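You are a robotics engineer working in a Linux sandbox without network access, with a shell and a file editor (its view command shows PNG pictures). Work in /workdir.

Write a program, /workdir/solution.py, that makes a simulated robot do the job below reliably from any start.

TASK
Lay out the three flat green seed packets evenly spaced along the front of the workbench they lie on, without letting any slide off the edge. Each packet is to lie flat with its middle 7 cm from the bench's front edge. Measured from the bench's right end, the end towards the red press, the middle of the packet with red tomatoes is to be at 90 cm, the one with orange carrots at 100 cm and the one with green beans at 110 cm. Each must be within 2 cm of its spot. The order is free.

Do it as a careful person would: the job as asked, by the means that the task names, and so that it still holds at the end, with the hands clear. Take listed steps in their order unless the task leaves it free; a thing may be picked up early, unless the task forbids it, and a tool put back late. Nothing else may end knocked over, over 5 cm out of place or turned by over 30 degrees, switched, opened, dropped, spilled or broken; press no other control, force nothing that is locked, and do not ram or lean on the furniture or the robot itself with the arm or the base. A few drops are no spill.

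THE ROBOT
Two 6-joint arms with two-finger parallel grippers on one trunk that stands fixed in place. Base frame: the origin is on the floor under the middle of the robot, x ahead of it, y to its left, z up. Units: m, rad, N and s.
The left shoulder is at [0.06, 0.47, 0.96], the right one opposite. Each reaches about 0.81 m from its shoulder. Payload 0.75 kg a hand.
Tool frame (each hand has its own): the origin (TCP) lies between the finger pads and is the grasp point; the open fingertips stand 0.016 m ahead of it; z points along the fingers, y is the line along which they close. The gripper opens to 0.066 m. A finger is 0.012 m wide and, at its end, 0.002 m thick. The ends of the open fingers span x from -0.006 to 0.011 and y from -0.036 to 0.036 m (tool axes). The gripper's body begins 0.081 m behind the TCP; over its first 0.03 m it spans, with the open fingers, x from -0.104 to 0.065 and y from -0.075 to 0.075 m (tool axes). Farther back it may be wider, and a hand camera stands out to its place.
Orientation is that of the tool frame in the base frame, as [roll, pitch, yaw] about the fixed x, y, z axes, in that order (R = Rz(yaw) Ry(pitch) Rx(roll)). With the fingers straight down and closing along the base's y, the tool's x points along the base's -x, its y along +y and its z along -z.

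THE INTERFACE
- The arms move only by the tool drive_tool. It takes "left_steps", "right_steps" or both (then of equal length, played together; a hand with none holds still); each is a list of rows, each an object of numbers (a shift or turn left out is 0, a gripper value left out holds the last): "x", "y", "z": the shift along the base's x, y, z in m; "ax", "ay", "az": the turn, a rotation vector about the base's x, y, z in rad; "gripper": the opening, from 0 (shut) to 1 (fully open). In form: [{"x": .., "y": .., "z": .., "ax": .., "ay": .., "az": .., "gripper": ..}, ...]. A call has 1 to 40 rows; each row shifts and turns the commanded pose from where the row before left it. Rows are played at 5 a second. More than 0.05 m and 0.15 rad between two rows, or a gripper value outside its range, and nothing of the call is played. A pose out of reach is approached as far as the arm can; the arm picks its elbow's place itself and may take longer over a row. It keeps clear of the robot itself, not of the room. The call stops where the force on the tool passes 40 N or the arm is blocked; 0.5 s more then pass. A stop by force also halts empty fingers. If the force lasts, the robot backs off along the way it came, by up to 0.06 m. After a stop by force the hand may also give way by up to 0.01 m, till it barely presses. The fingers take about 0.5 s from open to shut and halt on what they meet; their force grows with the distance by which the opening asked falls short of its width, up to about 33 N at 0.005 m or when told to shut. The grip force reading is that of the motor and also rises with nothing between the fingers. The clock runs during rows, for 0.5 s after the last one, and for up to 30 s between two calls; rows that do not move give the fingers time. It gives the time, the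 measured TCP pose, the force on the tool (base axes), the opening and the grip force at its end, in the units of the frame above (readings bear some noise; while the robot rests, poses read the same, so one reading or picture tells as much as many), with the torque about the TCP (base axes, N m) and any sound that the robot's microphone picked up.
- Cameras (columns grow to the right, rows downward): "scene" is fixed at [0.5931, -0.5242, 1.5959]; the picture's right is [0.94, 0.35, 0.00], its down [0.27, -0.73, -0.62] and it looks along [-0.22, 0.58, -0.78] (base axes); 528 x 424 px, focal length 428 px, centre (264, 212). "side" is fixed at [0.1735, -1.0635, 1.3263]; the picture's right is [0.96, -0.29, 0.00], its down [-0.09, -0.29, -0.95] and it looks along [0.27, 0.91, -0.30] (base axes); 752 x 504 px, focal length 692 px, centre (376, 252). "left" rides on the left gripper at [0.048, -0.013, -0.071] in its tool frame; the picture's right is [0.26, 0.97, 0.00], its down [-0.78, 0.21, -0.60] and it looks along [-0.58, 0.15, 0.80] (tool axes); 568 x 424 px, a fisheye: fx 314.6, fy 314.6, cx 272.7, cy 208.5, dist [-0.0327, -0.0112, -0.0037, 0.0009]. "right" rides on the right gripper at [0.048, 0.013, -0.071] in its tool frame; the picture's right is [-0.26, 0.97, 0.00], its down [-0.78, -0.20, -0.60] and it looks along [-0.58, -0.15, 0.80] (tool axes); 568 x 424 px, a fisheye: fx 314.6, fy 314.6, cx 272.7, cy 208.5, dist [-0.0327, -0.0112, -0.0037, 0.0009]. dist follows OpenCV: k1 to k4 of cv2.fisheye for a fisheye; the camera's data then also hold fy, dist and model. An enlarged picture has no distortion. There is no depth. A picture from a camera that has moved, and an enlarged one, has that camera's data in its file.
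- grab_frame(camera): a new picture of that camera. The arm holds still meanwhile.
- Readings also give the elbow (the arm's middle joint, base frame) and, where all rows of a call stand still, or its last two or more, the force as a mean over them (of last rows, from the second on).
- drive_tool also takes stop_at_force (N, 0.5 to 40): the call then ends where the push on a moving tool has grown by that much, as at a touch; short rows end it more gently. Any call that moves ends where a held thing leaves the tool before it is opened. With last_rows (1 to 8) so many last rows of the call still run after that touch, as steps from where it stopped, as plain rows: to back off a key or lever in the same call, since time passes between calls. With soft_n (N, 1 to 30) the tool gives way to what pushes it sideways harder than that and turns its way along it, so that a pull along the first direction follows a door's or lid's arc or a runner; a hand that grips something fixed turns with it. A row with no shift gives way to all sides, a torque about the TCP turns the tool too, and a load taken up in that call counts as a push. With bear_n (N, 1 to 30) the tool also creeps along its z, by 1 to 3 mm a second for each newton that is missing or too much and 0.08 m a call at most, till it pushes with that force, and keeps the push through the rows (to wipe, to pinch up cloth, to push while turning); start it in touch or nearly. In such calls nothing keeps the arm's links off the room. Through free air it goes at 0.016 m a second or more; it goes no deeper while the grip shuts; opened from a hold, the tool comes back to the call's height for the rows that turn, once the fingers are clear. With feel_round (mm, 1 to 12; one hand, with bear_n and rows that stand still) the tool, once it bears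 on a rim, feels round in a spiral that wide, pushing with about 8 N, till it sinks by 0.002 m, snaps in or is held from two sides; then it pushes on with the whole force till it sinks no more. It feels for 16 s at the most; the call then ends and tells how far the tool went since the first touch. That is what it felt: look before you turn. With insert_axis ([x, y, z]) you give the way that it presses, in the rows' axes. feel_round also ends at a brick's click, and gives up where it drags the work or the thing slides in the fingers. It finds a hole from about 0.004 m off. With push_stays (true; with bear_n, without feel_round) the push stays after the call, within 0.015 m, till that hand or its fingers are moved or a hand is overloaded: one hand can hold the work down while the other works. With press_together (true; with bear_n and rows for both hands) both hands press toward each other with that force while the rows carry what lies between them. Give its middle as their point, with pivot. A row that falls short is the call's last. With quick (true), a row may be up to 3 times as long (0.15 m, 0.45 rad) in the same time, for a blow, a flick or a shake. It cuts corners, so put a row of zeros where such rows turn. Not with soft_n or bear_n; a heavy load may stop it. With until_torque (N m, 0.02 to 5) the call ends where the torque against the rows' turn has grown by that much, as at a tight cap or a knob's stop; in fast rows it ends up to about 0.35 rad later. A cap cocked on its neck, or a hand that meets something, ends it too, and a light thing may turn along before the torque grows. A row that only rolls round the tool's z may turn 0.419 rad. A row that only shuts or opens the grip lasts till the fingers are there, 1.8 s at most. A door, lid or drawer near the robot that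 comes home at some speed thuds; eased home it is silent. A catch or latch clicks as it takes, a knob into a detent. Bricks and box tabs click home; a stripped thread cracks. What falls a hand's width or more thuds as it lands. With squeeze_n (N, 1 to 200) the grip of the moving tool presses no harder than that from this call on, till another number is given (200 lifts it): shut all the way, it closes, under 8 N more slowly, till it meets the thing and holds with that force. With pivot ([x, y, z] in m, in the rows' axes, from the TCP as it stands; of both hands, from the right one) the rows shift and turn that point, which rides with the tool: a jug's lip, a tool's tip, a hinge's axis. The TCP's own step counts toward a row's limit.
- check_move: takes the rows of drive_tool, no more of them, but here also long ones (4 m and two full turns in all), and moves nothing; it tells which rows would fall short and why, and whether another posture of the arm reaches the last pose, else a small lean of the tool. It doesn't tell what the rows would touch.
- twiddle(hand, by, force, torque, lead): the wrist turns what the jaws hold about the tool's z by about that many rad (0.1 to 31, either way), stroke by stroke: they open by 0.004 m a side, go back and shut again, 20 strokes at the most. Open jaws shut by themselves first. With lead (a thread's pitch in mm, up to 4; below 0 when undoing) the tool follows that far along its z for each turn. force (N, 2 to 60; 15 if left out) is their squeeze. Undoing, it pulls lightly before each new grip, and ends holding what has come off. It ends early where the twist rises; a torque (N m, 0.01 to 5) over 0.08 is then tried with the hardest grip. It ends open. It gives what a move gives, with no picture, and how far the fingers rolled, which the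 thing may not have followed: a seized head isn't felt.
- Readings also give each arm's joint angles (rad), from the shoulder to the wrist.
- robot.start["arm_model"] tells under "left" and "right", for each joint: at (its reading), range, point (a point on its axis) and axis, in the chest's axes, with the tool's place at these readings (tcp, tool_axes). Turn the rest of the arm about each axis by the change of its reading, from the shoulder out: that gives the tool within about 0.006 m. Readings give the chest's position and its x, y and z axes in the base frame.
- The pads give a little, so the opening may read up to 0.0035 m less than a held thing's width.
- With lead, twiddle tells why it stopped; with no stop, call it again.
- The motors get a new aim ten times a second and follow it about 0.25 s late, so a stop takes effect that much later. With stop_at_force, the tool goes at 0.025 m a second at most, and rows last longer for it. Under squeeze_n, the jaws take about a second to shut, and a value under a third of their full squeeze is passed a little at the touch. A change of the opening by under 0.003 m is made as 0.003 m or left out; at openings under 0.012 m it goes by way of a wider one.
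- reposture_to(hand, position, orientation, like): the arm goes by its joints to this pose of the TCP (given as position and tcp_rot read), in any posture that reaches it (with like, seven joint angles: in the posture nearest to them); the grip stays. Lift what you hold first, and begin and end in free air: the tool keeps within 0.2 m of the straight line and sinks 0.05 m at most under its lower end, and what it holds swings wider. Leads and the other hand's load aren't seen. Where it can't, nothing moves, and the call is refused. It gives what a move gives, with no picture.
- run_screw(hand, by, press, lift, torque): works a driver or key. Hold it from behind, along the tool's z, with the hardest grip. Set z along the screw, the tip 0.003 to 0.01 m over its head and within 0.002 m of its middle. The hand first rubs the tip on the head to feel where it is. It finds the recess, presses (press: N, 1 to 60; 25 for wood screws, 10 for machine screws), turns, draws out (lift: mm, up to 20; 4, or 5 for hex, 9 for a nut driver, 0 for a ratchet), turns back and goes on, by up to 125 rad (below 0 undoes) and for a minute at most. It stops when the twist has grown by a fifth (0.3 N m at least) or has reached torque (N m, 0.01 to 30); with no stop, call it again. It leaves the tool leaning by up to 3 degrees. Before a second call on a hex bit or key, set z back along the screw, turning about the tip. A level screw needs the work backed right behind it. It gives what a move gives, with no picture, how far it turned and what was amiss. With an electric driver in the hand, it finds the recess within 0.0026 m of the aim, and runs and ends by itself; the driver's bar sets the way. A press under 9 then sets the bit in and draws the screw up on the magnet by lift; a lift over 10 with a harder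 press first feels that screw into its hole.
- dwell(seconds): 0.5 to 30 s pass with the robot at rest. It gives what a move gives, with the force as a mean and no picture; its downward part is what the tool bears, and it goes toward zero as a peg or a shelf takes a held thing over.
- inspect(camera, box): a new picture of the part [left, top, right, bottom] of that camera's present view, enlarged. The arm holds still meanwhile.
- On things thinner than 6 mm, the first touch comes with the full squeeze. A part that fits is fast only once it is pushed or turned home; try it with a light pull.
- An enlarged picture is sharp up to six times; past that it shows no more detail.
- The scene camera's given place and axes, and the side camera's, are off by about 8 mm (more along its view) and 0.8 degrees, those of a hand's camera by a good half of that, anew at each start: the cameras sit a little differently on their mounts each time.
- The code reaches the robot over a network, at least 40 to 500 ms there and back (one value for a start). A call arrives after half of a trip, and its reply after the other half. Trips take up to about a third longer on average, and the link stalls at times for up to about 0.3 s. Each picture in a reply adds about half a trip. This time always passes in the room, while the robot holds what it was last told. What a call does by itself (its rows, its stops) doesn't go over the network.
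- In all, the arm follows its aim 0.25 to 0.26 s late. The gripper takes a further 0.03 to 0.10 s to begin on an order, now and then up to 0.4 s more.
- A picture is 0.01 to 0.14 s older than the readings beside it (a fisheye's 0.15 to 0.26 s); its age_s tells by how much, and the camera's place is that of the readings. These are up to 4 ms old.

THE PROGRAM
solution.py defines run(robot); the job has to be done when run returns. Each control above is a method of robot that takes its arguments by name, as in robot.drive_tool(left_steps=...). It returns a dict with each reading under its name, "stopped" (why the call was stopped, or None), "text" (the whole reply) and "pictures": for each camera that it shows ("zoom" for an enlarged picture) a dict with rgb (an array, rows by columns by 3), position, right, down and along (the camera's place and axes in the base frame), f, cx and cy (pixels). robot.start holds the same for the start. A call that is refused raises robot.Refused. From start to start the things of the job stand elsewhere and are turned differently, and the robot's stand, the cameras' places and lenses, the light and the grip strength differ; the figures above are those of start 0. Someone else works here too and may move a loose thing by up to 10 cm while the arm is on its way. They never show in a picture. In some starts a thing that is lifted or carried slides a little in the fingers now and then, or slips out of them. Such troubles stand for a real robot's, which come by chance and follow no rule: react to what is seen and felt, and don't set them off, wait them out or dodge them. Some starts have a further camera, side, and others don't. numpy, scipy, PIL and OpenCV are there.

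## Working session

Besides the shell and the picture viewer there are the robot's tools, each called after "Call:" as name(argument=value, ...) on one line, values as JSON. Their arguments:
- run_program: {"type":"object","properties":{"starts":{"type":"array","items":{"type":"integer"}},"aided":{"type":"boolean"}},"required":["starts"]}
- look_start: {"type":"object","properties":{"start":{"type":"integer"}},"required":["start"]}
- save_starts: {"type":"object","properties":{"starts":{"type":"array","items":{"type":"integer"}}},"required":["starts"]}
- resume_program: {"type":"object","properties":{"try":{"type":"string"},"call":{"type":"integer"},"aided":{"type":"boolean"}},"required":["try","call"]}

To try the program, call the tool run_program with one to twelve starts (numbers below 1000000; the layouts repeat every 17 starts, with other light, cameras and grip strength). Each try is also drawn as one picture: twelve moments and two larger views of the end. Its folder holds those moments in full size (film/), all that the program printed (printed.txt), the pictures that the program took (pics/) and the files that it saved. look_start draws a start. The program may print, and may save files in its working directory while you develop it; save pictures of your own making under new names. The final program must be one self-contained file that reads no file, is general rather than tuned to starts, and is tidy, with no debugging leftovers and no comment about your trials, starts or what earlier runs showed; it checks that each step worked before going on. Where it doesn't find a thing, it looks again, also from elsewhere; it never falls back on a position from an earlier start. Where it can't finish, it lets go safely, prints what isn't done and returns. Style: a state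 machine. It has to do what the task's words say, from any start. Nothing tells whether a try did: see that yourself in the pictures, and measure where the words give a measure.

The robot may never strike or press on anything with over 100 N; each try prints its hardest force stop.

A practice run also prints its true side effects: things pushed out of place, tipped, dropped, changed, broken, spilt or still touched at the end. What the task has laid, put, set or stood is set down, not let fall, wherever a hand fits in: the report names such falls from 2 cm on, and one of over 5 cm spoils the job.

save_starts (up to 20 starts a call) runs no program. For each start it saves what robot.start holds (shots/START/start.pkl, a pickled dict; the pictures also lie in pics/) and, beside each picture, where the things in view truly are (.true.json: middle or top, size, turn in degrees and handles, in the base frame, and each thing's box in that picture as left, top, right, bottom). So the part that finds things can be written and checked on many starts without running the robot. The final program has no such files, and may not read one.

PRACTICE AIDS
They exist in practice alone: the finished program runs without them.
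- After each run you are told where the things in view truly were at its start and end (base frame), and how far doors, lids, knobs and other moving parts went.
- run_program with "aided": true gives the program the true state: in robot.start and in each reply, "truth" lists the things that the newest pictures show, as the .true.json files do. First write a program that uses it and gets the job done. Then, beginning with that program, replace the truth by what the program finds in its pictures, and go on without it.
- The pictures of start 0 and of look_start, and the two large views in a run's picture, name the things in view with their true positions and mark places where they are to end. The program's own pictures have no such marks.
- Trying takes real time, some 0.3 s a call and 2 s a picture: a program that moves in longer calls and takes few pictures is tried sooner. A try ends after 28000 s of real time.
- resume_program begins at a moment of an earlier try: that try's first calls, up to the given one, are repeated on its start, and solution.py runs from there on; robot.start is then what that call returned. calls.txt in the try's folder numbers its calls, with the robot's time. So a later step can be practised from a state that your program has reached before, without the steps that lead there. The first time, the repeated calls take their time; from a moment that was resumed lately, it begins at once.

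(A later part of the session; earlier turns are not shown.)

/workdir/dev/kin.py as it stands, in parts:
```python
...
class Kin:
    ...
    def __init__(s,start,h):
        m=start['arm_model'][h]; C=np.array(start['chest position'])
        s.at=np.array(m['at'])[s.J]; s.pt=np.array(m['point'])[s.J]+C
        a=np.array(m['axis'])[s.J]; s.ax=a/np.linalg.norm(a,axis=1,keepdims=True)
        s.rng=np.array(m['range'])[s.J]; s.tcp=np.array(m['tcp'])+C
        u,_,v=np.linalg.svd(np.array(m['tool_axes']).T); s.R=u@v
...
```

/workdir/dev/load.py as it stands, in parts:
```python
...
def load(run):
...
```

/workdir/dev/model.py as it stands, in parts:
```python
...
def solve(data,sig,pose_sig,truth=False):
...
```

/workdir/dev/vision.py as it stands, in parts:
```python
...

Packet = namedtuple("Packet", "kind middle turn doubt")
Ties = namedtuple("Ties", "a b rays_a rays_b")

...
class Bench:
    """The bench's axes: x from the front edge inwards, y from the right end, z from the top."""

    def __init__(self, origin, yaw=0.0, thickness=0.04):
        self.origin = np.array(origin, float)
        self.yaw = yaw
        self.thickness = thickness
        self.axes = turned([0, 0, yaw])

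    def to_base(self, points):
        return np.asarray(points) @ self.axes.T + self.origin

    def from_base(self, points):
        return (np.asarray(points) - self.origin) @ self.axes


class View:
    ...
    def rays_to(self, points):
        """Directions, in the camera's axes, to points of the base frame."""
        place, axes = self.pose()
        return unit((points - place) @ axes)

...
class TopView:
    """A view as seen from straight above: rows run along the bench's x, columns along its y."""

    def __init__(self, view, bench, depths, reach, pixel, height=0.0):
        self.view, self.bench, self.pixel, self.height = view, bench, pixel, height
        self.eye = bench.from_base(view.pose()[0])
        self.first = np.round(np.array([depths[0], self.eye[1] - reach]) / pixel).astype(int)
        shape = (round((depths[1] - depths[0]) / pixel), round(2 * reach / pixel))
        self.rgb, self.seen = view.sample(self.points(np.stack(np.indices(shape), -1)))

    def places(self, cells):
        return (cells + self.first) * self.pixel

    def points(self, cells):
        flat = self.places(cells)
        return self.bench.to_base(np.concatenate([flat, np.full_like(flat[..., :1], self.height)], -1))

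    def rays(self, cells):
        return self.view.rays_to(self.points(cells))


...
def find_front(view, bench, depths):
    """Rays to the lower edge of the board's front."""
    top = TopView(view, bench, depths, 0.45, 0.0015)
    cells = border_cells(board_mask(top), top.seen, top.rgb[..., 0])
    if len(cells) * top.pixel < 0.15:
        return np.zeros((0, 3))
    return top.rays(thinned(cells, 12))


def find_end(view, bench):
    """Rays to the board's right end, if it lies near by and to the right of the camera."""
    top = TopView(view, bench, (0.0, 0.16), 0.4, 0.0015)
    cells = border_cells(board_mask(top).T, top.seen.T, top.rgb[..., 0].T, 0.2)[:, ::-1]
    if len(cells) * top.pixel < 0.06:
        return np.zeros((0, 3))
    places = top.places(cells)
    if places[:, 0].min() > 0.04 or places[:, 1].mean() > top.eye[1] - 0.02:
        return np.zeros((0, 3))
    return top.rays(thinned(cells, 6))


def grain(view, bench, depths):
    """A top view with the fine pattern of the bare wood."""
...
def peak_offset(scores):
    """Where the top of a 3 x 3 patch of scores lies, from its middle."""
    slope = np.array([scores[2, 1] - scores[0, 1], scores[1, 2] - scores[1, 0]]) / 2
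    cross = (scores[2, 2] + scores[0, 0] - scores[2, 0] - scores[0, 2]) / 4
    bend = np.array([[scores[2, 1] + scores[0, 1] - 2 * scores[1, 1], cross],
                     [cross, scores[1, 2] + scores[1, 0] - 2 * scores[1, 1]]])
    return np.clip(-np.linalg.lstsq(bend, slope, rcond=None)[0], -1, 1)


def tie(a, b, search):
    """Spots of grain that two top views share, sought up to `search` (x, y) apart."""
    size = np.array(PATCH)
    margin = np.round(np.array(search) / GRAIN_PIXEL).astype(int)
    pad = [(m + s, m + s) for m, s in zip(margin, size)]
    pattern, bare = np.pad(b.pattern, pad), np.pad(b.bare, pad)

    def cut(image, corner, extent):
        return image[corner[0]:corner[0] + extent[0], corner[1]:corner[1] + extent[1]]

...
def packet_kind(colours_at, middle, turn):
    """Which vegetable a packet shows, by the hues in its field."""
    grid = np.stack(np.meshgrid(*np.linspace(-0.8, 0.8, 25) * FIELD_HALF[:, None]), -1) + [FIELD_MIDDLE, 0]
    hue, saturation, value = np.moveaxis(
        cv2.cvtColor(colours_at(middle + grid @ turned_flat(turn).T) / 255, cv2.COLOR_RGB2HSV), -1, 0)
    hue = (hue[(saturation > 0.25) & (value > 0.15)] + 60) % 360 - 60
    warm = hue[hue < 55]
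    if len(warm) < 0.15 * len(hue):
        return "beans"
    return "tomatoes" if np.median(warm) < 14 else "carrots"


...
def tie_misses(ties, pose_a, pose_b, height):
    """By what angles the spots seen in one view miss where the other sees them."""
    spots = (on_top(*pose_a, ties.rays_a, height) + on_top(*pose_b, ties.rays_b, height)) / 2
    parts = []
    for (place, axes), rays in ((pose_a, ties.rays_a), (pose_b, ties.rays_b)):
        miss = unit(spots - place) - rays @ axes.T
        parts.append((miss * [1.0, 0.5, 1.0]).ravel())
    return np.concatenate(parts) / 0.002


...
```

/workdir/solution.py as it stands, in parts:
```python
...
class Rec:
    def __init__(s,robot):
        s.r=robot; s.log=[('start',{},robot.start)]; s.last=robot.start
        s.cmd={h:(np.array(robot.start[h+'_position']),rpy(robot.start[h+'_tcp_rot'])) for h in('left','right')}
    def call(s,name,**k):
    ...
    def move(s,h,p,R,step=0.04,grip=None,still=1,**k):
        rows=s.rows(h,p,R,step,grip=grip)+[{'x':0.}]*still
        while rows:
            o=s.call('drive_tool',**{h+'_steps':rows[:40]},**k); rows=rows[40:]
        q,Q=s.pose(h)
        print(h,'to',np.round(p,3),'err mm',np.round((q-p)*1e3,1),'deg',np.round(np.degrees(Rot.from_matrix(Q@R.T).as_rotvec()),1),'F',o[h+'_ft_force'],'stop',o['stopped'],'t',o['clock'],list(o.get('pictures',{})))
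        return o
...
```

View /tmp/s.png

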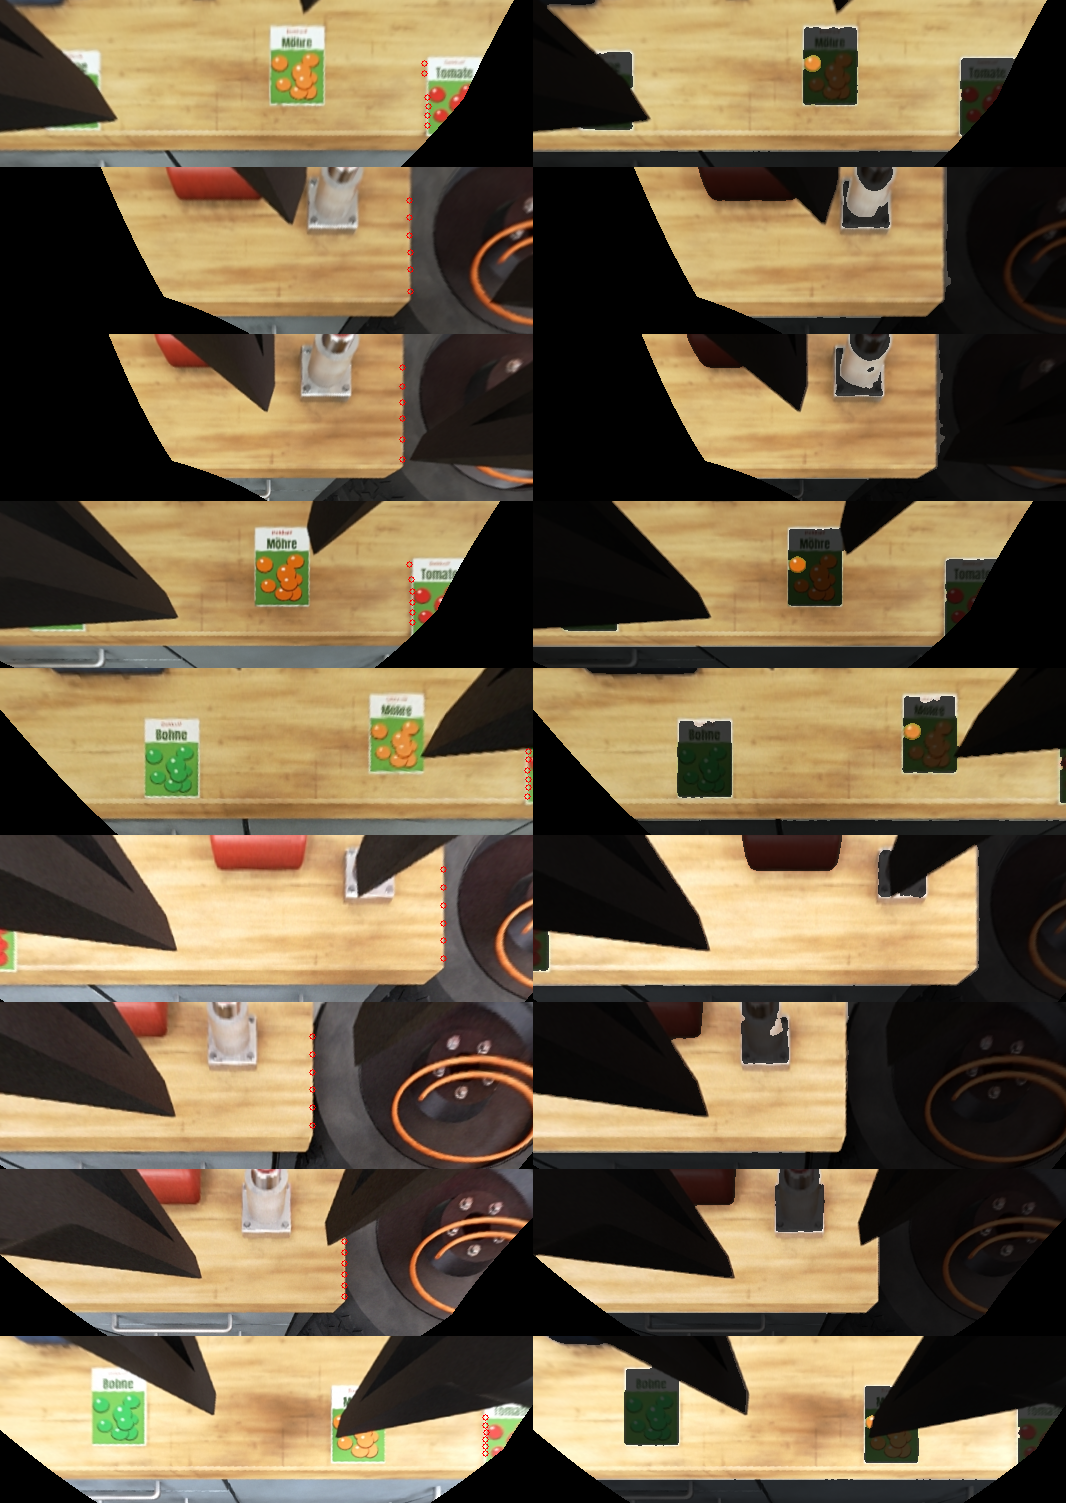

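```bash
cd /workdir
cat > dev/main.py <<'E'
"""Slides three seed packets to their spots along the front of a workbench.

The hand cameras first survey the bench; the same fit tells how far the arms truly lie from
their readings. Then one packet at a time is found, pressed with the shut fingertips, slid
and looked at again, until all are seen on their spots.
"""

import itertools
from collections import namedtuple

import cv2
import numpy as np
from scipy.linalg import block_diag
from scipy.optimize import least_squares
from scipy.spatial.transform import Rotation

# The spots, in the bench's axes: from the front edge, from the right end.
SPOTS = {"tomatoes": np.array([0.07, 0.90]),
         "carrots": np.array([0.07, 1.00]),
         "beans": np.array([0.07, 1.10])}
ALLOWED_MISS = 0.02
AIMED_MISS = 0.006

# A packet in its own axes: x runs from the green field towards the white label.
PACKET_HALF = np.array([0.0575, 0.040])
PACKET_THICKNESS = 0.002
FIELD_MIDDLE = np.array([-0.0163, 0.0])
FIELD_HALF = np.array([0.0392, 0.038])

# How far an arm may differ from its readings: joint zeros, foot, camera mount.
FLAW_DOUBT = np.array([0.011, 0.005, 0.0, 0.006, 0.035, 0.025, 0.037] + [0.003] * 6 + [0.0045] * 3 + [0.005] * 3)
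POSE_DOUBT = np.array([0.001] * 3 + [0.003] * 3)
RAY_DOUBT = 0.002

GRAIN_PIXEL = 0.00125
GRAIN_PATCH = np.array([28, 48])

FINGERTIP = np.array([0.009, 0.0, 0.016])
REACH = 0.72          # of the fingertip on the bench, from the shoulder
DEEPEST_TOUCH = 0.125  # machines overhang the bench farther back
PRESS_DEPTH = 0.010   # by this much the soft arm is told to go below the packet
OPEN, SHUT = 1.0, 0.0

Pose = namedtuple("Pose", "place axes")
Ties = namedtuple("Ties", "a b rays_a rays_b")
Packet = namedtuple("Packet", "kind middle turn doubt")
Slide = namedtuple("Slide", "packet arm touch legs axes")


class Trouble(Exception):
    """A step did not go as meant."""


# Geometry

def turned(vector):
    return Rotation.from_rotvec(vector).as_matrix()


def turned_flat(angle):
    return np.array([[np.cos(angle), -np.sin(angle)], [np.sin(angle), np.cos(angle)]])


def unit(vectors):
    return vectors / np.linalg.norm(vectors, axis=-1, keepdims=True)


def moved(pose, step):
    """A pose after a step: a shift and a rotation vector, in the base's axes."""
    return Pose(pose.place + step[:3], turned(step[3:]) @ pose.axes)


def step_between(pose, goal):
    return np.r_[goal.place - pose.place, Rotation.from_matrix(goal.axes @ pose.axes.T).as_rotvec()]


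def camera_pose(picture):
    axes = np.array([picture["right"], picture["down"], picture["along"]]).T
    return Pose(np.array(picture["position"], float), Rotation.from_matrix(axes).as_matrix())


def on_level(pose, rays, height):
    """Where a camera's rays meet a level plane."""
    directions = rays @ pose.axes.T
    return pose.place + directions * ((height - pose.place[2]) / directions[:, 2:])


class Bench:
    """The bench's axes: x from the front edge inwards, y from the right end, z from the top."""

    def __init__(self, origin, yaw=0.0, thickness=0.04):
        self.origin, self.yaw, self.thickness = np.array(origin, float), yaw, thickness
        self.axes = turned([0, 0, yaw])

    def to_base(self, places, height=0.0):
        places = np.asarray(places, float)
        return places @ self.axes[:, :2].T + self.origin + [0, 0, height]

    def from_base(self, points):
        return (points - self.origin) @ self.axes


# Pictures

class View:
    """A hand camera's picture, with the pose that was read and the error that is worked out."""

    def __init__(self, arm, picture):
        self.arm = arm
        self.rgb = np.asarray(picture["rgb"], np.float32)
        self.focal = np.array([picture["f"], picture["fy"]])
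        self.centre = np.array([picture["cx"], picture["cy"]])
        self.dist = np.asarray(picture["dist"])
        self.read = camera_pose(picture)
        self.effects = arm.flaw_effects(self.read, on_camera=True)
        self.error = self.effects @ arm.flaws
        self.front = self.end = np.zeros((0, 3))

    @property
    def pose(self):
        return moved(self.read, self.error)

    def rays_to(self, points):
        """Directions, in the camera's axes, to points of the base frame."""
        place, axes = self.pose
        return unit((points - place) @ axes)

    def sample(self, points):
        """The colours at a grid of points of the base frame, and which of them the picture shows."""
        rays = self.rays_to(points)
        off_axis = np.hypot(rays[..., 0], rays[..., 1]) + 1e-12
        angle = np.arctan2(off_axis, rays[..., 2])
        radius = angle * np.polyval([*self.dist[::-1], 1.0], angle**2)
        pixels = rays[..., :2] * (radius / off_axis)[..., None] * self.focal + self.centre
        size = np.array(self.rgb.shape[1::-1])
        seen = (angle < 0.95) & np.all((pixels > 2) & (pixels < size - 3), axis=-1)
        colours = cv2.remap(self.rgb, pixels.astype(np.float32), None, cv2.INTER_LINEAR)
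        return colours * seen[..., None], seen


class TopView:
    """A view as seen from straight above: rows run along the bench's x, columns along its y."""

    def __init__(self, view, bench, depths, pixel, breadth=0.45):
        self.view, self.bench, self.pixel = view, bench, pixel
        self.eye = bench.from_base(view.pose.place)
        self.first = np.round(np.array([depths[0], self.eye[1] - breadth]) / pixel).astype(int)
        shape = (round((depths[1] - depths[0]) / pixel), round(2 * breadth / pixel))
        self.rgb, self.seen = view.sample(bench.to_base(self.places(np.stack(np.indices(shape), -1))))

    def places(self, cells):
        return (cells + self.first) * self.pixel

    def rays(self, cells):
        return self.view.rays_to(self.bench.to_base(self.places(cells)))


# The bench's board

def disc(radius):
    return cv2.getStructuringElement(cv2.MORPH_ELLIPSE, (2 * radius + 1,) * 2)


def bare_wood(top):
    """The large stretches of bare wood in a top view."""
    red, green, blue = np.moveaxis(cv2.GaussianBlur(top.rgb, (0, 0), 1.0), -1, 0)
    warmth = red - blue
    wood = (red > 70) & (warmth > 24) & (green - blue > 0.4 * warmth) & (green < red + 4)
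    wood = cv2.morphologyEx(wood.astype(np.uint8), cv2.MORPH_OPEN, disc(2))
    _, labels, stats, _ = cv2.connectedComponentsWithStats(wood)
    return (labels > 0) & (stats[labels, cv2.CC_STAT_AREA] * top.pixel**2 > 0.003)


def border_cells(wood, seen, red, steepest):
    """Cells on the straight line along which the wood begins, coming down the columns."""
    rows, columns = wood.argmax(0), np.arange(wood.shape[1])
    inside = (rows > 8) & (rows < len(wood) - 8) & seen[rows - 8, columns]
    rows, columns = rows[inside], columns[inside]
    if len(rows) < 24:
        return np.zeros((0, 2))
    near = rows[:, None] + np.arange(-5, 6)
    rise = np.maximum(np.diff(red[near, columns[:, None]], axis=1), 0)
    rise = np.maximum(rise - 0.5 * rise.max(1, keepdims=True), 0) + 1e-9
    rows = (rise * (near[:, 1:] - 0.5)).sum(1) / rise.sum(1)
    best = np.zeros(len(rows), bool)
    for i, j in itertools.combinations(np.linspace(0, len(rows) - 1, 24).astype(int), 2):
        slope = (rows[j] - rows[i]) / (columns[j] - columns[i])
        fits = np.abs(rows[i] + slope * (columns - columns[i]) - rows) < 1.5
        if abs(slope) < steepest and fits.sum() > best.sum():
            best = fits
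    return np.stack([rows, columns], -1)[best]


def thinned(cells, count):
    return np.array([part.mean(0) for part in np.array_split(cells, count)])


def find_front(view, bench, depths):
    """Rays to the lower edge of the board's front."""
    top = TopView(view, bench, depths, 0.0015)
    cells = border_cells(bare_wood(top), top.seen, top.rgb[..., 0], 0.35)
    if len(cells) * top.pixel < 0.15:
        return np.zeros((0, 3))
    return top.rays(thinned(cells, 12))


def find_end(view, bench):
    """Rays to the board's right end, if it lies near by and to the right of the camera."""
    top = TopView(view, bench, (0.0, 0.16), 0.0015, 0.4)
    cells = border_cells(bare_wood(top).T, top.seen.T, top.rgb[..., 0].T, 0.2)[:, ::-1]
    if len(cells) * top.pixel < 0.06:
        return np.zeros((0, 3))
    places = top.places(cells)
    if places[:, 0].min() > 0.04 or places[:, 1].mean() > top.eye[1] - 0.02:
        return np.zeros((0, 3))
    return top.rays(thinned(cells, 6))


class Grain(TopView):
    """A top view of the fine pattern of the bare wood."""

    def __init__(self, view, bench):
        super().__init__(view, bench, (0.012, 0.30), GRAIN_PIXEL)
        self.bare = cv2.erode(bare_wood(self).astype(np.float32), disc(4))
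        shade = np.log(self.rgb[..., 1] + self.rgb[..., 2] + 30) * self.bare
        fine, coarse = (cv2.GaussianBlur(shade, (0, 0), sigma) / (cv2.GaussianBlur(self.bare, (0, 0), sigma) + 1e-6)
                        for sigma in (1.1, 4.5))
        self.pattern = (fine - coarse) * self.bare


def cut(image, corner, extent):
    return image[corner[0]:corner[0] + extent[0], corner[1]:corner[1] + extent[1]]


def peak_offset(scores):
    """Where the top of a 3 x 3 patch of scores lies, from its middle."""
    slope = np.array([scores[2, 1] - scores[0, 1], scores[1, 2] - scores[1, 0]]) / 2
    cross = (scores[2, 2] + scores[0, 0] - scores[2, 0] - scores[0, 2]) / 4
    bend = np.array([[scores[2, 1] + scores[0, 1] - 2 * scores[1, 1], cross],
                     [cross, scores[1, 2] + scores[1, 0] - 2 * scores[1, 1]]])
    return np.clip(-np.linalg.lstsq(bend, slope, rcond=None)[0], -1, 1)


def tie(a, b, search):
    """Spots of grain that two top views share, sought up to `search` (x, y) apart."""
    size = GRAIN_PATCH
    margin = np.round(np.array(search) / GRAIN_PIXEL).astype(int)
    extent = size + 2 * margin
    pattern, bare = (np.pad(image, np.column_stack([size + margin] * 2)) for image in (b.pattern, b.bare))
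    pairs = []
    for corner in itertools.product(*(range(0, n - s, s * 2 // 3) for n, s in zip(a.bare.shape, size))):
        window = corner + a.first - b.first + size
        if window.min() < 0 or np.any(window + extent > pattern.shape):
            continue
        if cut(a.bare, corner, size).mean() < 0.95 or cut(bare, window, extent).sum() < size.prod():
            continue
        scores = cv2.matchTemplate(cut(pattern, window, extent) + 1e-4, cut(a.pattern, corner, size),
                                   cv2.TM_CCORR_NORMED)
        peak = np.array(np.unravel_index(scores.argmax(), scores.shape))
        at_rim = peak.min() == 0 or np.any(peak == 2 * margin)
        if scores.max() > 0.55 and not at_rim and cut(bare, window + peak, size).mean() > 0.95:
            pairs.append([corner, window + peak + peak_offset(cut(scores, peak - 1, (3, 3))) - margin - size])
    if len(pairs) < 8:
        return None
    cells_a, cells_b = (np.array(pairs) + (size - 1) / 2).transpose(1, 0, 2).copy()
    warp, agree = cv2.estimateAffine2D(cells_a, cells_b, ransacReprojThreshold=3.0)
    if warp is None or agree.sum() < 8 or np.abs(warp[:, :2] - np.eye(2)).max() > 0.25:
        return None
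    agree = agree.ravel() > 0
    return Ties(a.view, b.view, a.rays(cells_a[agree]), b.rays(cells_b[agree]))


def all_ties(pairs, search):
    found = (tie(a, b, search) for a, b in pairs if abs(a.eye[1] - b.eye[1]) < 0.48)
    return [ties for ties in found if ties]


# Fitting the views to the bench

def edge_misses(view, pose, bench):
    """By what angles the rays of a view miss the board's lower front edge and its bevelled end."""
    parts = []
    for rays, height, axis in ((view.front, -bench.thickness, 1), (view.end, -0.004, 0)):
        normal = unit(np.cross(bench.to_base([0, 0], height) - pose.place, bench.axes[:, axis]))
        parts.append(rays @ pose.axes.T @ normal)
    return np.concatenate(parts)


def tie_misses(ties, pose_a, pose_b, bench):
    """By what angles the spots seen in one view miss where the other sees them."""
    sights = ((pose_a, ties.rays_a), (pose_b, ties.rays_b))
    spots = np.mean([on_level(pose, rays, bench.origin[2]) for pose, rays in sights], axis=0)
    misses = [unit(spots - pose.place) - rays @ pose.axes.T for pose, rays in sights]
    return (np.array(misses) * [1.0, 0.5, 1.0]).ravel()


def picture_misses(poses, ties, bench, robust):
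    """All misses of edges and grain, weighted; if robust, so that outliers count little."""
    misses = [edge_misses(view, pose, bench) for view, pose in poses.items()]
    misses += [tie_misses(t, poses.get(t.a, t.a.pose), poses.get(t.b, t.b.pose), bench) for t in ties]
    misses = np.concatenate(misses) / RAY_DOUBT
    return 2 * np.sign(misses) * np.sqrt(2 * np.log1p(misses**2 / 2)) if robust else misses


def adjust(views, ties, bench, robust=True):
    """The bench for which edges, grain and readings agree best; sets the views' errors and the arms' flaws."""
    arms = list(dict.fromkeys(view.arm for view in views))
    spread = np.block([[view.effects * FLAW_DOUBT * (view.arm is arm) for arm in arms] for view in views])
    covariance = spread @ spread.T + np.diag(np.tile(POSE_DOUBT**2, len(views)))
    weights = np.linalg.inv(np.linalg.cholesky(covariance))
    begin = np.r_[bench.origin, bench.yaw, bench.thickness, np.ravel([view.error for view in views])]

    def misses(x):
        poses = {view: moved(view.read, error) for view, error in zip(views, x[5:].reshape(-1, 6))}
        return np.r_[picture_misses(poses, ties, Bench(x[:3], x[3], x[4]), robust),
                     weights @ x[5:], (x[:5] - begin[:5]) / [0.2, 0.5, 0.1, 0.3, 0.02]]

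    x = least_squares(misses, begin, x_scale="jac", ftol=1e-5, max_nfev=30).x
    for view, error in zip(views, x[5:].reshape(-1, 6)):
        view.error = error
    for arm, flaws in zip(arms, (spread.T @ np.linalg.solve(covariance, x[5:])).reshape(len(arms), -1)):
        arm.flaws = flaws * FLAW_DOUBT
    return Bench(x[:3], x[3], x[4])


def settle_on_end(views, bench):
    """The bench with its origin on the end that at least two of the rightmost views agree on."""
    ends = {}
    for view in sorted(views, key=lambda view: view.read.place[1])[:3]:
        rays = find_end(view, bench)
        if len(rays):
            ends[view] = rays, bench.from_base(on_level(view.pose, rays, bench.origin[2]))[:, 1].mean()
    for _, end in sorted(ends.values(), key=lambda found: found[1]):
        agreeing = {view: rays for view, (rays, other) in ends.items() if abs(other - end) < 0.012}
        if len(agreeing) > 1:
            for view, rays in agreeing.items():
                view.end = rays
            return Bench(bench.to_base([0, end]), bench.yaw, bench.thickness)
    raise Trouble("the bench's right end is not found")


class Chart:
    """The bench as worked out from a row of views that overlap, beginning from a rough guess."""

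    def __init__(self, views, guess):
        for view in views:
            view.front = find_front(view, guess, (-0.2, 0.2))
        if sum(len(view.front) > 0 for view in views) < len(views) / 2:
            raise Trouble("the bench's front edge is not found")
        bench = adjust(views, [], guess, robust=False)
        for search in ((0.012, 0.08), (0.006, 0.015)):
            ties = all_ties(itertools.combinations([Grain(view, bench) for view in views], 2), search)
            for view in views:
                view.front = find_front(view, bench, (-0.1, 0.05))
            bench = adjust(views, ties, adjust(views, ties, bench, robust=False))
        row = sorted(views, key=lambda view: view.read.place[1])
        for count in range(1, len(row)):
            if not any((t.a in row[:count]) != (t.b in row[:count]) for t in ties):
                raise Trouble("the views of the bench do not join up")
        self.bench = adjust(views, ties, settle_on_end(views, bench))
        self.grains = [Grain(view, self.bench) for view in views]

    def locate(self, view):
        """Refine a later view's error by the front edge and by the grain of the charted views."""
        view.front = find_front(view, self.bench, (-0.1, 0.05))
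        ties = all_ties(itertools.product([Grain(view, self.bench)], self.grains), (0.008, 0.015))
        begin = view.error

        def misses(error):
            return np.r_[picture_misses({view: moved(view.read, error)}, ties, self.bench, robust=True),
                         (error - begin) / (2 * POSE_DOUBT)]

        view.error = least_squares(misses, begin, x_scale=POSE_DOUBT).x


# The packets

def greenness(rgb):
    red, green, blue = np.moveaxis(rgb, -1, 0)
    return np.clip((green - np.maximum(red, blue) - 4) / (green + 25) * 7, 0, 1)


def field_kernel(turn, pixel):
    """Weights that reward green round the rim of a field and none just outside it."""
    half = int(0.065 / pixel)
    places = (np.stack(np.indices((2 * half + 1,) * 2), -1) - half) * pixel @ turned_flat(turn)
    outside = (np.abs(places) - FIELD_HALF).max(-1)
    rim, halo = (outside < 0) & (outside > -0.007), (outside > 0.001) & (outside < 0.005)
    return (rim / rim.sum() - halo / halo.sum()).astype(np.float32)


class Field:
    """The place where a view may show a packet's green field."""

    def __init__(self, view, bench, middle, turn):
        self.view, self.bench, self.middle, self.turn = view, bench, middle, turn

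    def colours(self, places):
        """The colours at a grid of places in the field's own axes."""
        places = self.middle + places @ turned_flat(self.turn).T
        return self.view.sample(self.bench.to_base(places, PACKET_THICKNESS))[0]

    def fit(self):
        """Move onto the four sides of the green; gives the share of each side that is found there."""
        along = np.linspace(-0.85, 0.85, 18)
        normals = np.repeat([[1, 0], [-1, 0], [0, 1], [0, -1]], len(along), axis=0)
        spots = (normals + np.abs(normals[:, ::-1]) * np.tile(along, 4)[:, None]) * FIELD_HALF
        levers = normals[:, 1] * spots[:, 0] - normals[:, 0] * spots[:, 1]
        model = np.column_stack([normals, levers, np.abs(normals)])
        for span in (0.010, 0.005, 0.004):
            steps = np.linspace(-span, span, 41)
            rgb = self.colours(spots[:, None] + normals[:, None] * steps[:, None])
            drop = np.maximum(-np.diff(greenness(rgb), axis=1), 0) * (rgb[:, 1:].max(-1) > 70)
            found = drop.sum(1) > 0.4
            misses = (drop * (steps[1:] + steps[:-1]) / 2).sum(1) / (drop.sum(1) + 1e-9)
            weights = found.astype(float)
            for _ in range(6):
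                fix = np.linalg.lstsq(np.vstack([model * weights[:, None], np.diag([0, 0, 0, 0.5, 0.5])]),
                                      np.r_[misses * weights, np.zeros(5)], rcond=None)[0]
                left = np.abs(misses - model @ fix)
                weights = found / (1 + (left / 0.001) ** 2)
            self.middle, self.turn = self.middle + turned_flat(self.turn) @ fix[:2], self.turn + fix[2]
        return (found & (left < 0.0015)).reshape(4, -1).mean(1)

    def turn_to_label(self):
        """Turn by right angles till x points to the side with lettering on white; tells if that side stands out."""
        band = np.stack(np.meshgrid(np.linspace(0.044, 0.056, 7), np.linspace(-0.028, 0.028, 57), indexing="ij"), -1)
        scores = []
        for quarter in range(4):
            blue = cv2.GaussianBlur(self.colours(band @ turned_flat(quarter * np.pi / 2).T)[..., 2], (0, 0), 0.7)
            scores.append(np.percentile(np.abs(np.diff(blue, axis=1)), 65))
        self.turn += np.argmax(scores) * np.pi / 2
        self.scores = scores
        return max(scores) > 1.5 * sorted(scores)[-2]

    def kind(self):
        """Which vegetable the field shows, by its hues."""
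        grid = np.stack(np.meshgrid(*np.linspace(-0.8, 0.8, 25) * FIELD_HALF[:, None]), -1)
        hue, saturation, value = np.moveaxis(cv2.cvtColor(self.colours(grid) / 255, cv2.COLOR_RGB2HSV), -1, 0)
        hue = (hue[(saturation > 0.25) & (value > 0.15)] + 60) % 360 - 60
        warm = hue[hue < 55]
        if len(warm) <= 0.15 * len(hue):
            return "beans"
        return "tomatoes" if np.median(warm) < 14 else "carrots"


def find_packets(view, bench):
    """The packets that a view shows well, in the bench's axes."""
    top = TopView(view, bench, (-0.10, 0.36), 0.002, 0.5)
    green, turns = greenness(top.rgb), np.radians(np.arange(-40, 50, 10))
    scores = [cv2.filter2D(green, -1, field_kernel(turn, top.pixel)) for turn in turns]
    best, best_turn = np.max(scores, 0), turns[np.argmax(scores, 0)]
    packets = []
    while best.max() > 0.35:
        row, column = np.unravel_index(best.argmax(), best.shape)
        cv2.circle(best, (int(column), int(row)), round(0.06 / top.pixel), 0, -1)
        field = Field(view, bench, top.places(np.array([row, column])), best_turn[row, column])
        shares = field.fit()
        if shares.min() > 0.4 and field.turn_to_label():
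            middle = field.middle - turned_flat(field.turn) @ FIELD_MIDDLE
            doubt = np.linalg.norm(np.r_[middle, 0] - top.eye) ** 2 / top.eye[2] / shares.mean()
            packets.append(Packet(field.kind(), middle, field.turn, doubt))
    return packets


def outline(packet, middle):
    corners = np.array([[1, 1], [-1, 1], [-1, -1], [1, -1]]) * PACKET_HALF
    return (middle + corners @ turned_flat(packet.turn).T).astype(np.float32)


def overlap(packet, way, others):
    """The area of the other packets that a packet would sweep over along a way."""
    area = 0.0
    for begin, end in zip(way, way[1:]):
        swept = cv2.convexHull(np.vstack([outline(packet, begin), outline(packet, end)]))
        area += sum(cv2.intersectConvexConvex(swept, outline(other, other.middle))[0] for other in others)
    return area


# The arms

class Arm:
    """One arm: its readings, the pose that it was last told, and its estimated flaws."""

    def __init__(self, robot, hand):
        self.robot, self.hand = robot, hand
        self.side = 1 if hand == "left" else -1
        self.model = robot.start["arm_model"][hand]
        self.flaws = np.zeros(len(FLAW_DOUBT))
        self.take_readings(robot.start)
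        self.told = self.read
        camera = camera_pose(robot.start["pictures"][hand])
        self.mount = Pose((camera.place - self.read.place) @ self.read.axes, self.read.axes.T @ camera.axes)

    def take_readings(self, reply):
        self.read = Pose(np.array(reply[f"{self.hand}_position"]),
                         Rotation.from_euler("xyz", reply[f"{self.hand}_tcp_rot"]).as_matrix())
        link = Pose(np.array(reply["chest position"]), np.array(reply["chest axes"]).T)
        changes = np.subtract(reply[f"{self.hand}_joint angles"], self.model["at"])
        self.joints = []
        for point, axis, change in zip(self.model["point"], self.model["axis"], changes):
            point, axis = link.place + link.axes @ point, link.axes @ axis
            self.joints.append((point, axis))
            link = Pose(point + turned(axis * change) @ (link.place - point), turned(axis * change) @ link.axes)
        self.shoulder, self.shoulder_axis = self.joints[1]

    def flaw_effects(self, pose, on_camera=False):
        """The step that a unit of each flaw gives to a pose that rides on the hand."""
        hinges = self.joints + [(self.shoulder, axis) for axis in np.eye(3)]
        turns = np.array([np.r_[np.cross(axis, pose.place - point), axis] for point, axis in hinges]).T
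        return np.hstack([turns, np.eye(6, 3), block_diag(pose.axes, pose.axes) * on_camera])

    @property
    def error(self):
        return self.flaw_effects(self.read) @ self.flaws

    @property
    def fingertip(self):
        place, axes = moved(self.read, self.error)
        return place + axes @ FINGERTIP

    def drive(self, step, pace=0.04, grip=None, rest=1):
        """Shift and turn the told pose by a step, in rows no longer than `pace`, and come to rest."""
        count = int(max(np.linalg.norm(step[:3]) / pace, np.linalg.norm(step[3:]) / 0.12)) + 1
        row = dict(zip(("x", "y", "z", "ax", "ay", "az"), map(float, step / count)))
        if grip is not None:
            row["gripper"] = grip
        rows = [row] * count + [{"x": 0.0}] * rest
        for first in range(0, len(rows), 40):
            reply = self.robot.drive_tool(**{f"{self.hand}_steps": rows[first:first + 40]})
            self.take_readings(reply)
            if reply["stopped"]:
                self.told = self.read
                raise Trouble(f"the {self.hand} arm was stopped: {reply['stopped']}")
        self.told = moved(self.told, step)

    def shift(self, vector, pace):
        self.drive(np.r_[vector, np.zeros(3)], pace)

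    def swing(self, rise):
        """Raise or lower the hand by the shoulder alone, so that no other joint slides the fingertip."""
        lever = self.told.place - self.shoulder
        turn = self.shoulder_axis * rise / np.cross(self.shoulder_axis, lever)[2]
        self.drive(np.r_[turned(turn) @ lever - lever, turn])

    def bring(self, goal, **how):
        self.drive(step_between(self.told, moved(goal, -self.error)), **how)

    def bring_fingertip(self, point, axes, **how):
        self.bring(Pose(point - axes @ FINGERTIP, axes), **how)

    def bring_camera(self, goal):
        axes = goal.axes @ self.mount.axes.T
        self.bring(Pose(goal.place - axes @ self.mount.place, axes), grip=OPEN, rest=3)

    def view(self):
        return View(self, self.robot.grab_frame(camera=self.hand)["pictures"][self.hand])

    def stretch(self, point):
        return np.linalg.norm((point - self.shoulder)[:2])


def lookout(bench, along, back=0.22, up=0.28, lean=1.15):
    """A camera pose in front of the bench from which the fingers hide little of its front strip."""
    axes = np.array([[0, 1, 0], [np.cos(lean), 0, np.sin(lean)], [np.sin(lean), 0, -np.cos(lean)]]).T
    return Pose(bench.to_base([-back, along], up), bench.axes @ axes)


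def pressing_axes(arm, points, depth):
    """The tool's axes for sliding between points: along the arm, and leaning so far that it reaches
    them and that the hand stays behind the fingertip."""
    farthest = max(points, key=arm.stretch)
    x, y, _ = farthest - arm.shoulder
    lean = max(np.interp(arm.stretch(farthest), [0.62, REACH], [0.65, 0.77]),
               np.interp(depth, [0.07, 0.11], [0.65, 0.8]))
    return turned([0, 0, np.arctan2(y, x)]) @ turned([0, -lean, 0]) @ np.diag([-1.0, 1.0, -1.0])


def touch_offset(packet):
    """Where to press, from the packet's middle: near the bench's front, yet over the board."""
    limits = PACKET_HALF / np.maximum(np.abs([np.cos(packet.turn), np.sin(packet.turn)]), 1e-6)
    room = (limits * (1 - 0.012 / PACKET_HALF)).min()
    back = max(min(packet.middle[0] - 0.03, 0.65 * room), packet.middle[0] - 0.09)
    return np.array([-np.clip(back, -room, room), 0.0])


def way_to_spot(packet):
    """The way of a packet's middle: slantwise into the line of the spots, then along it."""
    spot = SPOTS[packet.kind]
    across, along = spot - packet.middle
    bend = packet.middle + [across, np.clip(along, -abs(across), abs(across))]
    return np.array([packet.middle, bend, spot])


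def miss(packet):
    return np.linalg.norm(packet.middle - SPOTS[packet.kind])


# The job

class Job:
    """The state machine: each state does its step, checks it and returns the next state."""

    def __init__(self, robot):
        self.left, self.right = self.arms = Arm(robot, "left"), Arm(robot, "right")
        self.chart = self.slide = None
        self.packets = {}
        self.tries = dict.fromkeys(SPOTS, 0)
        self.surveys = [(0.0, 0.0), (0.04, -0.08), (-0.06, 0.08)]
        self.troubles = 0

    def run(self):
        state = self.survey
        while state:
            try:
                state = state()
            except Trouble as trouble:
                print(f"Trouble: {trouble}.")
                self.troubles += 1
                state = self.report if self.troubles > 8 else self.recover

    @property
    def bench(self):
        return self.chart.bench

    def height(self, arm):
        return self.bench.from_base(arm.fingertip)[2] - PACKET_THICKNESS

    def recover(self):
        if self.slide:
            return self.lift
        if self.chart:
            return self.look
        return self.survey if self.surveys else self.report

    def survey(self):
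        """Picture the bench from its right end to beyond the spots, and chart it."""
        forward, sideways = self.surveys.pop(0)
        guess = Bench([0.5 + forward, sideways, self.left.shoulder[2] - 0.1])
        views = []
        self.left.bring_camera(lookout(guess, 0.45, lean=1.08))
        for arm, stops in ((self.right, (-0.05, -0.25, -0.45, -0.62, -0.78, -0.9)), (self.left, (0.45, 0.25, 0.07))):
            for along in stops:
                arm.bring_camera(lookout(guess, along, lean=1.08))
                views.append(arm.view())
        self.left.bring_camera(lookout(guess, 0.25, lean=1.08))
        self.chart = Chart(views, guess)
        return self.look

    def watch(self, arm, distance):
        """Note the packets that a hand sees from its side of the spots."""
        arm.bring_camera(lookout(self.bench, SPOTS["carrots"][1] + arm.side * distance))
        view = arm.view()
        self.chart.locate(view)
        for packet in find_packets(view, self.bench):
            if packet.kind not in self.packets or packet.doubt < self.packets[packet.kind].doubt:
                self.packets[packet.kind] = packet

    def look(self):
        """With both hands clear of the bench, see where the packets lie now."""
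        self.packets = {}
        for arm in self.arms:
            self.watch(arm, 0.18)
        return self.plan if len(self.packets) == len(SPOTS) else self.search

    def search(self):
        """Look from other places for the packets that were not seen."""
        for distance, arm in itertools.product((0.1, 0.28, 0.4, 0.52), self.arms):
            if len(self.packets) < len(SPOTS):
                self.watch(arm, distance)
        for arm in self.arms:
            self.watch(arm, 0.18)
        return self.plan

    def slide_for(self, packet, arm):
        """How an arm would slide a packet towards its spot, as far as it reaches."""
        offset = touch_offset(packet)
        touch = packet.middle + offset
        way = self.bench.to_base(way_to_spot(packet) + offset)
        if touch[0] > DEEPEST_TOUCH or max(map(arm.stretch, way[:2])) > REACH:
            return None
        way[2] = [point for point in np.linspace(way[1], way[2]) if arm.stretch(point) <= REACH][-1]
        return Slide(packet, arm, touch, np.diff(way, axis=0), pressing_axes(arm, way, touch[0]))

    def plan(self):
        """Choose a packet that is off its spot and has a free way, and the arm for it."""
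        choices = []
        for packet in self.packets.values():
            tries = self.tries[packet.kind]
            if miss(packet) < AIMED_MISS * (1 if tries < 3 else 2) or tries >= 7:
                continue
            others = [other for other in self.packets.values() if other is not packet]
            for slide in filter(None, (self.slide_for(packet, arm) for arm in self.arms)):
                way = packet.middle + np.cumsum([np.zeros(3), *slide.legs @ self.bench.axes], axis=0)[:, :2]
                left = np.linalg.norm(way[-1] - SPOTS[packet.kind])
                if left < miss(packet) / 2 or left < miss(packet) - 0.01:
                    choices.append(((round(overlap(packet, way, others), 4), round(left, 3),
                                     slide.arm.stretch(self.bench.to_base(way[-1]))), slide))
        if not choices:
            return self.report
        self.slide = min(choices, key=lambda choice: choice[0])[1]
        self.tries[self.slide.packet.kind] += 1
        return self.approach

    def gate(self):
        """The point in front of the bench by which the fingertip comes in and leaves."""
        return self.bench.to_base([-0.03, self.slide.touch[1]], 0.07)

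    def approach(self):
        """Bring the shut fingers over the packet and see that it still lies there."""
        packet, arm, touch, _, axes = self.slide
        ahead = unit(axes[:, 2] * [1, 1, 0])
        arm.bring_fingertip(self.bench.to_base(touch, 0.07) - 0.08 * ahead, axes, grip=SHUT)
        arm.bring_fingertip(self.bench.to_base(touch, 0.035) - 0.02 * ahead, axes, pace=0.02, rest=3)
        field = Field(arm.view(), self.bench, packet.middle + turned_flat(packet.turn) @ FIELD_MIDDLE, packet.turn)
        self.peek = field.fit(), field
        arm.bring_fingertip(self.bench.to_base(touch, 0.022), axes, pace=0.02)
        return self.press

    def press(self):
        """Lower the fingertip till it stays behind the told pose, which is how the touch shows."""
        arm = self.slide.arm
        first = self.height(arm)
        lag = 0.0
        while lag < (PRESS_DEPTH if self.height(arm) < first - 0.003 else 0.04):
            before = self.height(arm)
            if before < -0.02:
                raise Trouble("the fingertip finds nothing to press on")
            arm.swing(-0.004)
            lag = 0.0 if before > first - 0.003 > self.height(arm) else lag + 0.004 - (before - self.height(arm))
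        if self.height(arm) > 0.015:
            raise Trouble("the hand is held up above the packet")
        return self.drag

    def drag(self):
        """Slide the packet in short stretches, steering by the readings and keeping the push the same."""
        arm = self.slide.arm
        push = arm.read.place[2] - arm.told.place[2]
        goal = arm.fingertip
        for leg in self.slide.legs:
            count = int(np.linalg.norm(leg) / 0.05) + 1
            for _ in range(count):
                goal = goal + leg / count
                arm.shift([*(goal - arm.fingertip)[:2], arm.read.place[2] - arm.told.place[2] - push], 0.01)
        for _ in range(3):
            rest = (goal - arm.fingertip)[:2]
            if np.linalg.norm(rest) > 0.002:
                arm.shift([*rest, 0.0], 0.005)
        return self.lift

    def lift(self):
        """Lift the fingertip off, and draw back only once it is clear."""
        arm = self.slide.arm
        for rise in (0.06, 0.015, 0.015, 0.015):
            if self.height(arm) < 0.018:
                arm.swing(rise)
        if self.height(arm) < 0.018:
            raise Trouble("the fingertip does not lift")
        arm.shift(0.08 * unit(self.slide.axes[:, 2] * [-1, -1, 0]) + [0, 0, 0.02], 0.03)
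        self.slide = None
        return self.look

    def report(self):
        """Tell how each packet lies."""
        for kind in SPOTS:
            packet = self.packets.get(kind)
            if packet is None:
                print(f"Not done: the packet with {kind} was not found.")
            else:
                verdict = "Done" if miss(packet) < ALLOWED_MISS else "Not done"
                print(f"{verdict}: the packet with {kind} is seen {miss(packet) * 1000:.0f} mm from its spot.")


def run(robot):
    Job(robot).run()
E
cat > dev/rec.py <<'E'


# ---- development recorder
import pickle as _pickle, time as _time
class _Rec:
    def __init__(s, r): s.r=r; s.start=r.start; s.Refused=r.Refused; s.log=[('start',{},r.start)]
    def __getattr__(s, n):
        def f(**k):
            o=getattr(s.r,n)(**k); s.log.append((n,k,o)); return o
        return f
def run(robot):
    r=_Rec(robot); job=Job(r); out=open('trace.txt','w'); np.set_printoptions(precision=1,suppress=True,linewidth=200)
    def wrap(name):
        f=getattr(job,name)
        def g():
            t=_time.time(); n=len(r.log)
            try: return f()
            finally:
                s=f'{name} calls {n}-{len(r.log)-1} {_time.time()-t:.0f}s '
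                if name=='survey' and job.chart: s+=f'{job.bench.origin*1e3} yaw {job.bench.yaw:.4f} th {job.bench.thickness:.4f}'
                if name in('look','search'): s+=' '.join(f'{k} {p.middle*1e3} {np.degrees(p.turn):.0f}' for k,p in sorted(job.packets.items()))
                if name=='plan' and job.slide: s+=f'{job.slide.packet.kind} {job.slide.arm.hand} touch {job.slide.touch*1e3} legs {job.slide.legs[:,:2].ravel()*1e3}'
                if name in('approach','press','drag') and job.slide: s+=f'tip {job.bench.from_base(job.slide.arm.fingertip)*1e3}'
                if name=='approach' and hasattr(job,'peek'):
                    sh,fl=job.peek; p=job.slide.packet; s+=f' peek {sh} {(fl.middle-turned_flat(fl.turn)@FIELD_MIDDLE-p.middle)*1e3}'
                print(s,file=out,flush=True)
        setattr(job,name,g)
    for n in('survey','look','search','plan','approach','press','drag','lift','recover','report','peer','twist'):
        if hasattr(job,n) and callable(getattr(job,n)): wrap(n)
    try: job.run()
    finally: _pickle.dump(r.log,open('log.pkl','wb'))
E
cat > dev/build.py <<'E'
import sys
s=open('/workdir/dev/main.py').read()
if 'rec' in sys.argv: s+=open('/workdir/dev/rec.py').read()
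open('/workdir/solution.py','w').write(s)
E
cat > dev/offline.py <<'E'
import sys,pickle,glob,time,os; sys.path.insert(0,'/workdir/dev')
from main import *
import main
np.set_printoptions(precision=1,suppress=True,linewidth=200)
class Fake:
    def __init__(s,start): s.start=start
def views_of(run):
    L=pickle.load(open(f'/workdir/runs/{run}/log.pkl','rb')); r=Fake(L[0][2]); arms={h:Arm(r,h) for h in('left','right')}; V=[]
    for i,(n,k,o) in enumerate(L[1:],1):
        if 'left_position' in o:
            for a in arms.values(): a.take_readings(o)
        for h,p in o.get('pictures',{}).items():
            if h in arms: v=View(arms[h],p); v.call=i; V.append(v)
    return V,L
def truth(T):
    top=[t['top'] for t in T if t['name']=='machine bench'][0]
    org=np.array([top[0]-.07,top[1]-1,top[2]])
    P=sorted([np.array(t['centre'])[:2]-org[:2] for t in T if t['name']=='seed packet'],key=lambda p:p[1])
    return org,dict(zip(('tomatoes','carrots','beans'),P))
if __name__=='__main__':
  for run in sys.argv[1:]:
    run=os.path.basename(run); V,L=views_of(run); org,P=truth(L[0][2]['truth']); t=time.time()
    far=[v for v in V if v.read.place[2]>1.11]
    try: c=Chart(far,Bench([.5,0,.86]))
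    except Trouble as e: print(run,e); continue
    print(run,(c.bench.origin-org)*1e3,round(time.time()-t,1))
    for v in V:
        if v not in far: v.error=v.effects@v.arm.flaws; e=v.error; c.locate(v)
        out=[f'{p.kind[0]}{(p.middle-P[p.kind])*1e3} {np.degrees(p.turn):.0f} d{p.doubt:.1f}' for p in find_packets(v,c.bench)]
        if out: print('   ',v.call,*out,sep='  ')
E
python3 dev/offline.py runs/006_start{1,6,10}
```

```text
006_start1 [ 9.7 -1.3 -0.3] 2.4
     2  b[-0.8  1.5] 0 d0.7
     4  c[-0.6  1.9] -0 d0.6  t[-0.5  1.7] -0 d0.8
     6  t[-0.7  1.8] -0 d0.7
     8  c[-0.9  1.3] -0 d1.4
     18  t[-0.8  2. ] 0 d0.4  c[-0.8  2.1] 0 d0.5
     21  b[-0.8  1.6] -0 d0.8
     23  b[-1.1  1.9] 0 d1.0  c[-0.6  2. ] -0 d0.7
     25  b[-1.3  1.6] 0 d0.7
006_start6 [-11.2  -8.5  -3.8] 2.1
     2  b[ 1.5 -1.4] -0 d0.7  c[1.4 0.3] 0 d1.7
     4  c[ 1.5 -0.1] 0 d0.6  t[ 1.6 -0.1] -0 d0.7
     6  t[ 2.  -0.1] -0 d0.6
     18  t[ 1.2 -0.3] 0 d0.4
     21  b[ 1.4 -1.2] -0 d0.8
     23  b[ 1.3 -1.2] -0 d0.9  c[ 1.7 -0.2] 0 d0.6
     25  b[ 1.1 -1. ] -0 d0.6
006_start10 [19.3  3.6 -4.1] 2.3
     4  c[-3.3  0.1] -0 d0.6  t[-3.4  0.3] -0 d0.7
     6  t[-3.4  0.3] -0 d0.6
     18  t[-3.2  0.7] -0 d0.4  c[-3.   0.5] -0 d0.4
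     21  b[-3.2 -0. ] -0 d0.6  c[-3.4  0.2] 0 d1.2
     23  b[-3.4 -0.4] -0 d0.7
     25  b[-3.5 -0.7] -0 d0.4
```

```bash
cd /workdir; python3 - <<'E'
s=open('dev/main.py').read()
s=s.replace('''key=lambda view: view.read.place[1])[:3]:''','''key=lambda view: view.read.place[1])[:4]:''')
s=s.replace('''        self.chart = Chart(views, guess)
        return self.look
''','''        self.chart = Chart(views, guess)
        return self.refine

    def refine(self):
        """Add nearer views to the chart, which tell the board's upper edge from its lower one."""
        views = [grain.view for grain in self.chart.grains]
        for arm, along in ((self.right, 0.2), (self.right, 0.8), (self.left, 1.2)):
            arm.bring_camera(lookout(self.bench, along, back=0.12, up=0.22, lean=0.98))
            views.append(arm.view())
        self.chart = Chart(views, self.bench)
        return self.look
''')
open('dev/main.py','w').write(s)
s=open('dev/rec.py').read()
s=s.replace("for n in('survey',","for n in('survey','refine',").replace("if name=='survey' and","if name in('survey','refine') and")
open('dev/rec.py','w').write(s)
s=open('dev/offline.py').read()
s=s.replace("    try: c=Chart(far,Bench([.5,0,.86]))","    try:\n        c=Chart(far,Bench([.5,0,.86]))\n        for v in V:\n            if v not in far: v.error=v.effects@v.arm.flaws\n        c=Chart(V,c.bench); far=V")
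open('dev/offline.py','w').write(s)
E
cat > /tmp/t3.py <<'E'
import sys; sys.path.insert(0,'/workdir/dev')
from offline import *
old=Field.turn_to_label; R=[]
def new(s):
    r=old(s); R.append(sorted(s.scores)[::-1][:2]+[np.degrees(s.turn)]); return r
Field.turn_to_label=new
for run in sys.argv[1:]:
    run=os.path.basename(run); V,L=views_of(run); org,P=truth(L[0][2]['truth']); t=time.time()
    far=[v for v in V if v.read.place[2]>1.11]
    c=Chart(far,Bench([.5,0,.86]))
    for v in V:
        if v not in far: v.error=v.effects@v.arm.flaws
    c=Chart(V,c.bench); R.clear()
    E=np.array([(p.middle-P[p.kind])*1e3 for v in V for p in find_packets(v,c.bench)])
    print(run,round(c.bench.thickness,4),len(E),E.min(0),E.max(0),' '.join(f'{a:.0f}/{b:.1f}'+('!' if abs(t)>5 else '') for a,b,t in R))
E
python3 /tmp/t3.py runs/006_*
```

```text
006_start1 0.0358 11 [-0.2  0.2] [0.6 1.1] 12/2.2 9/1.6 9/1.0 8/1.6 3/1.5 18/1.6 14/2.2 13/2.1 8/1.9 14/1.7 13/2.5
006_start10 0.0359 9 [-0.3 -0.3] [0.2 1.1] 15/1.9 14/1.9 20/2.2 26/2.0 28/2.4 19/1.6 4/1.8 12/1.7 27/1.8
006_start13 0.0357 11 [-15.3  -1.1] [ 0.5 16.4] 17/2.0 13/2.0 18/2.8 22/1.5 24/2.4 34/1.7 24/1.6 8/2.0 2/1.2! 6/1.7 8/1.8
006_start4 0.0358 9 [-0.4  2. ] [0.6 2.7] 6/1.8 3/1.7 8/1.9 8/1.9 18/2.3 4/1.9 20/2.1 14/2.0 28/1.8
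006_start5 0.0358 8 [0.3 0.6] [0.8 1.1] 8/1.2 4/2.2 10/2.4 15/1.5 10/2.0 14/1.8 7/1.6 15/1.8
006_start6 0.0357 10 [-0.3 -3. ] [ 0.4 -1.3] 13/4.1 4/1.9 17/2.3 15/2.4 23/2.5 38/2.5 14/4.5 7/3.0 14/1.8 12/3.2
006_start7 0.0364 9 [-0.2  2.4] [0.1 3.6] 9/2.0 6/1.5 9/2.1 14/1.5 21/2.2 13/1.6 11/1.6 8/1.6 20/1.7
006_start9 0.0359 7 [-0.  0.] [0.6 0.8] 12/1.5 7/1.3 14/1.4 23/1.7 2/1.6 11/1.8 7/1.8 19/2.0
```

```bash
cd /workdir; sed -i 's/return max(scores) > 1.5 \* sorted(scores)\[-2\]/return max(scores) > 1.5 * sorted(scores)[-2] + 1.5/' dev/main.py; python3 dev/build.py rec
```

```text
(no output)
```

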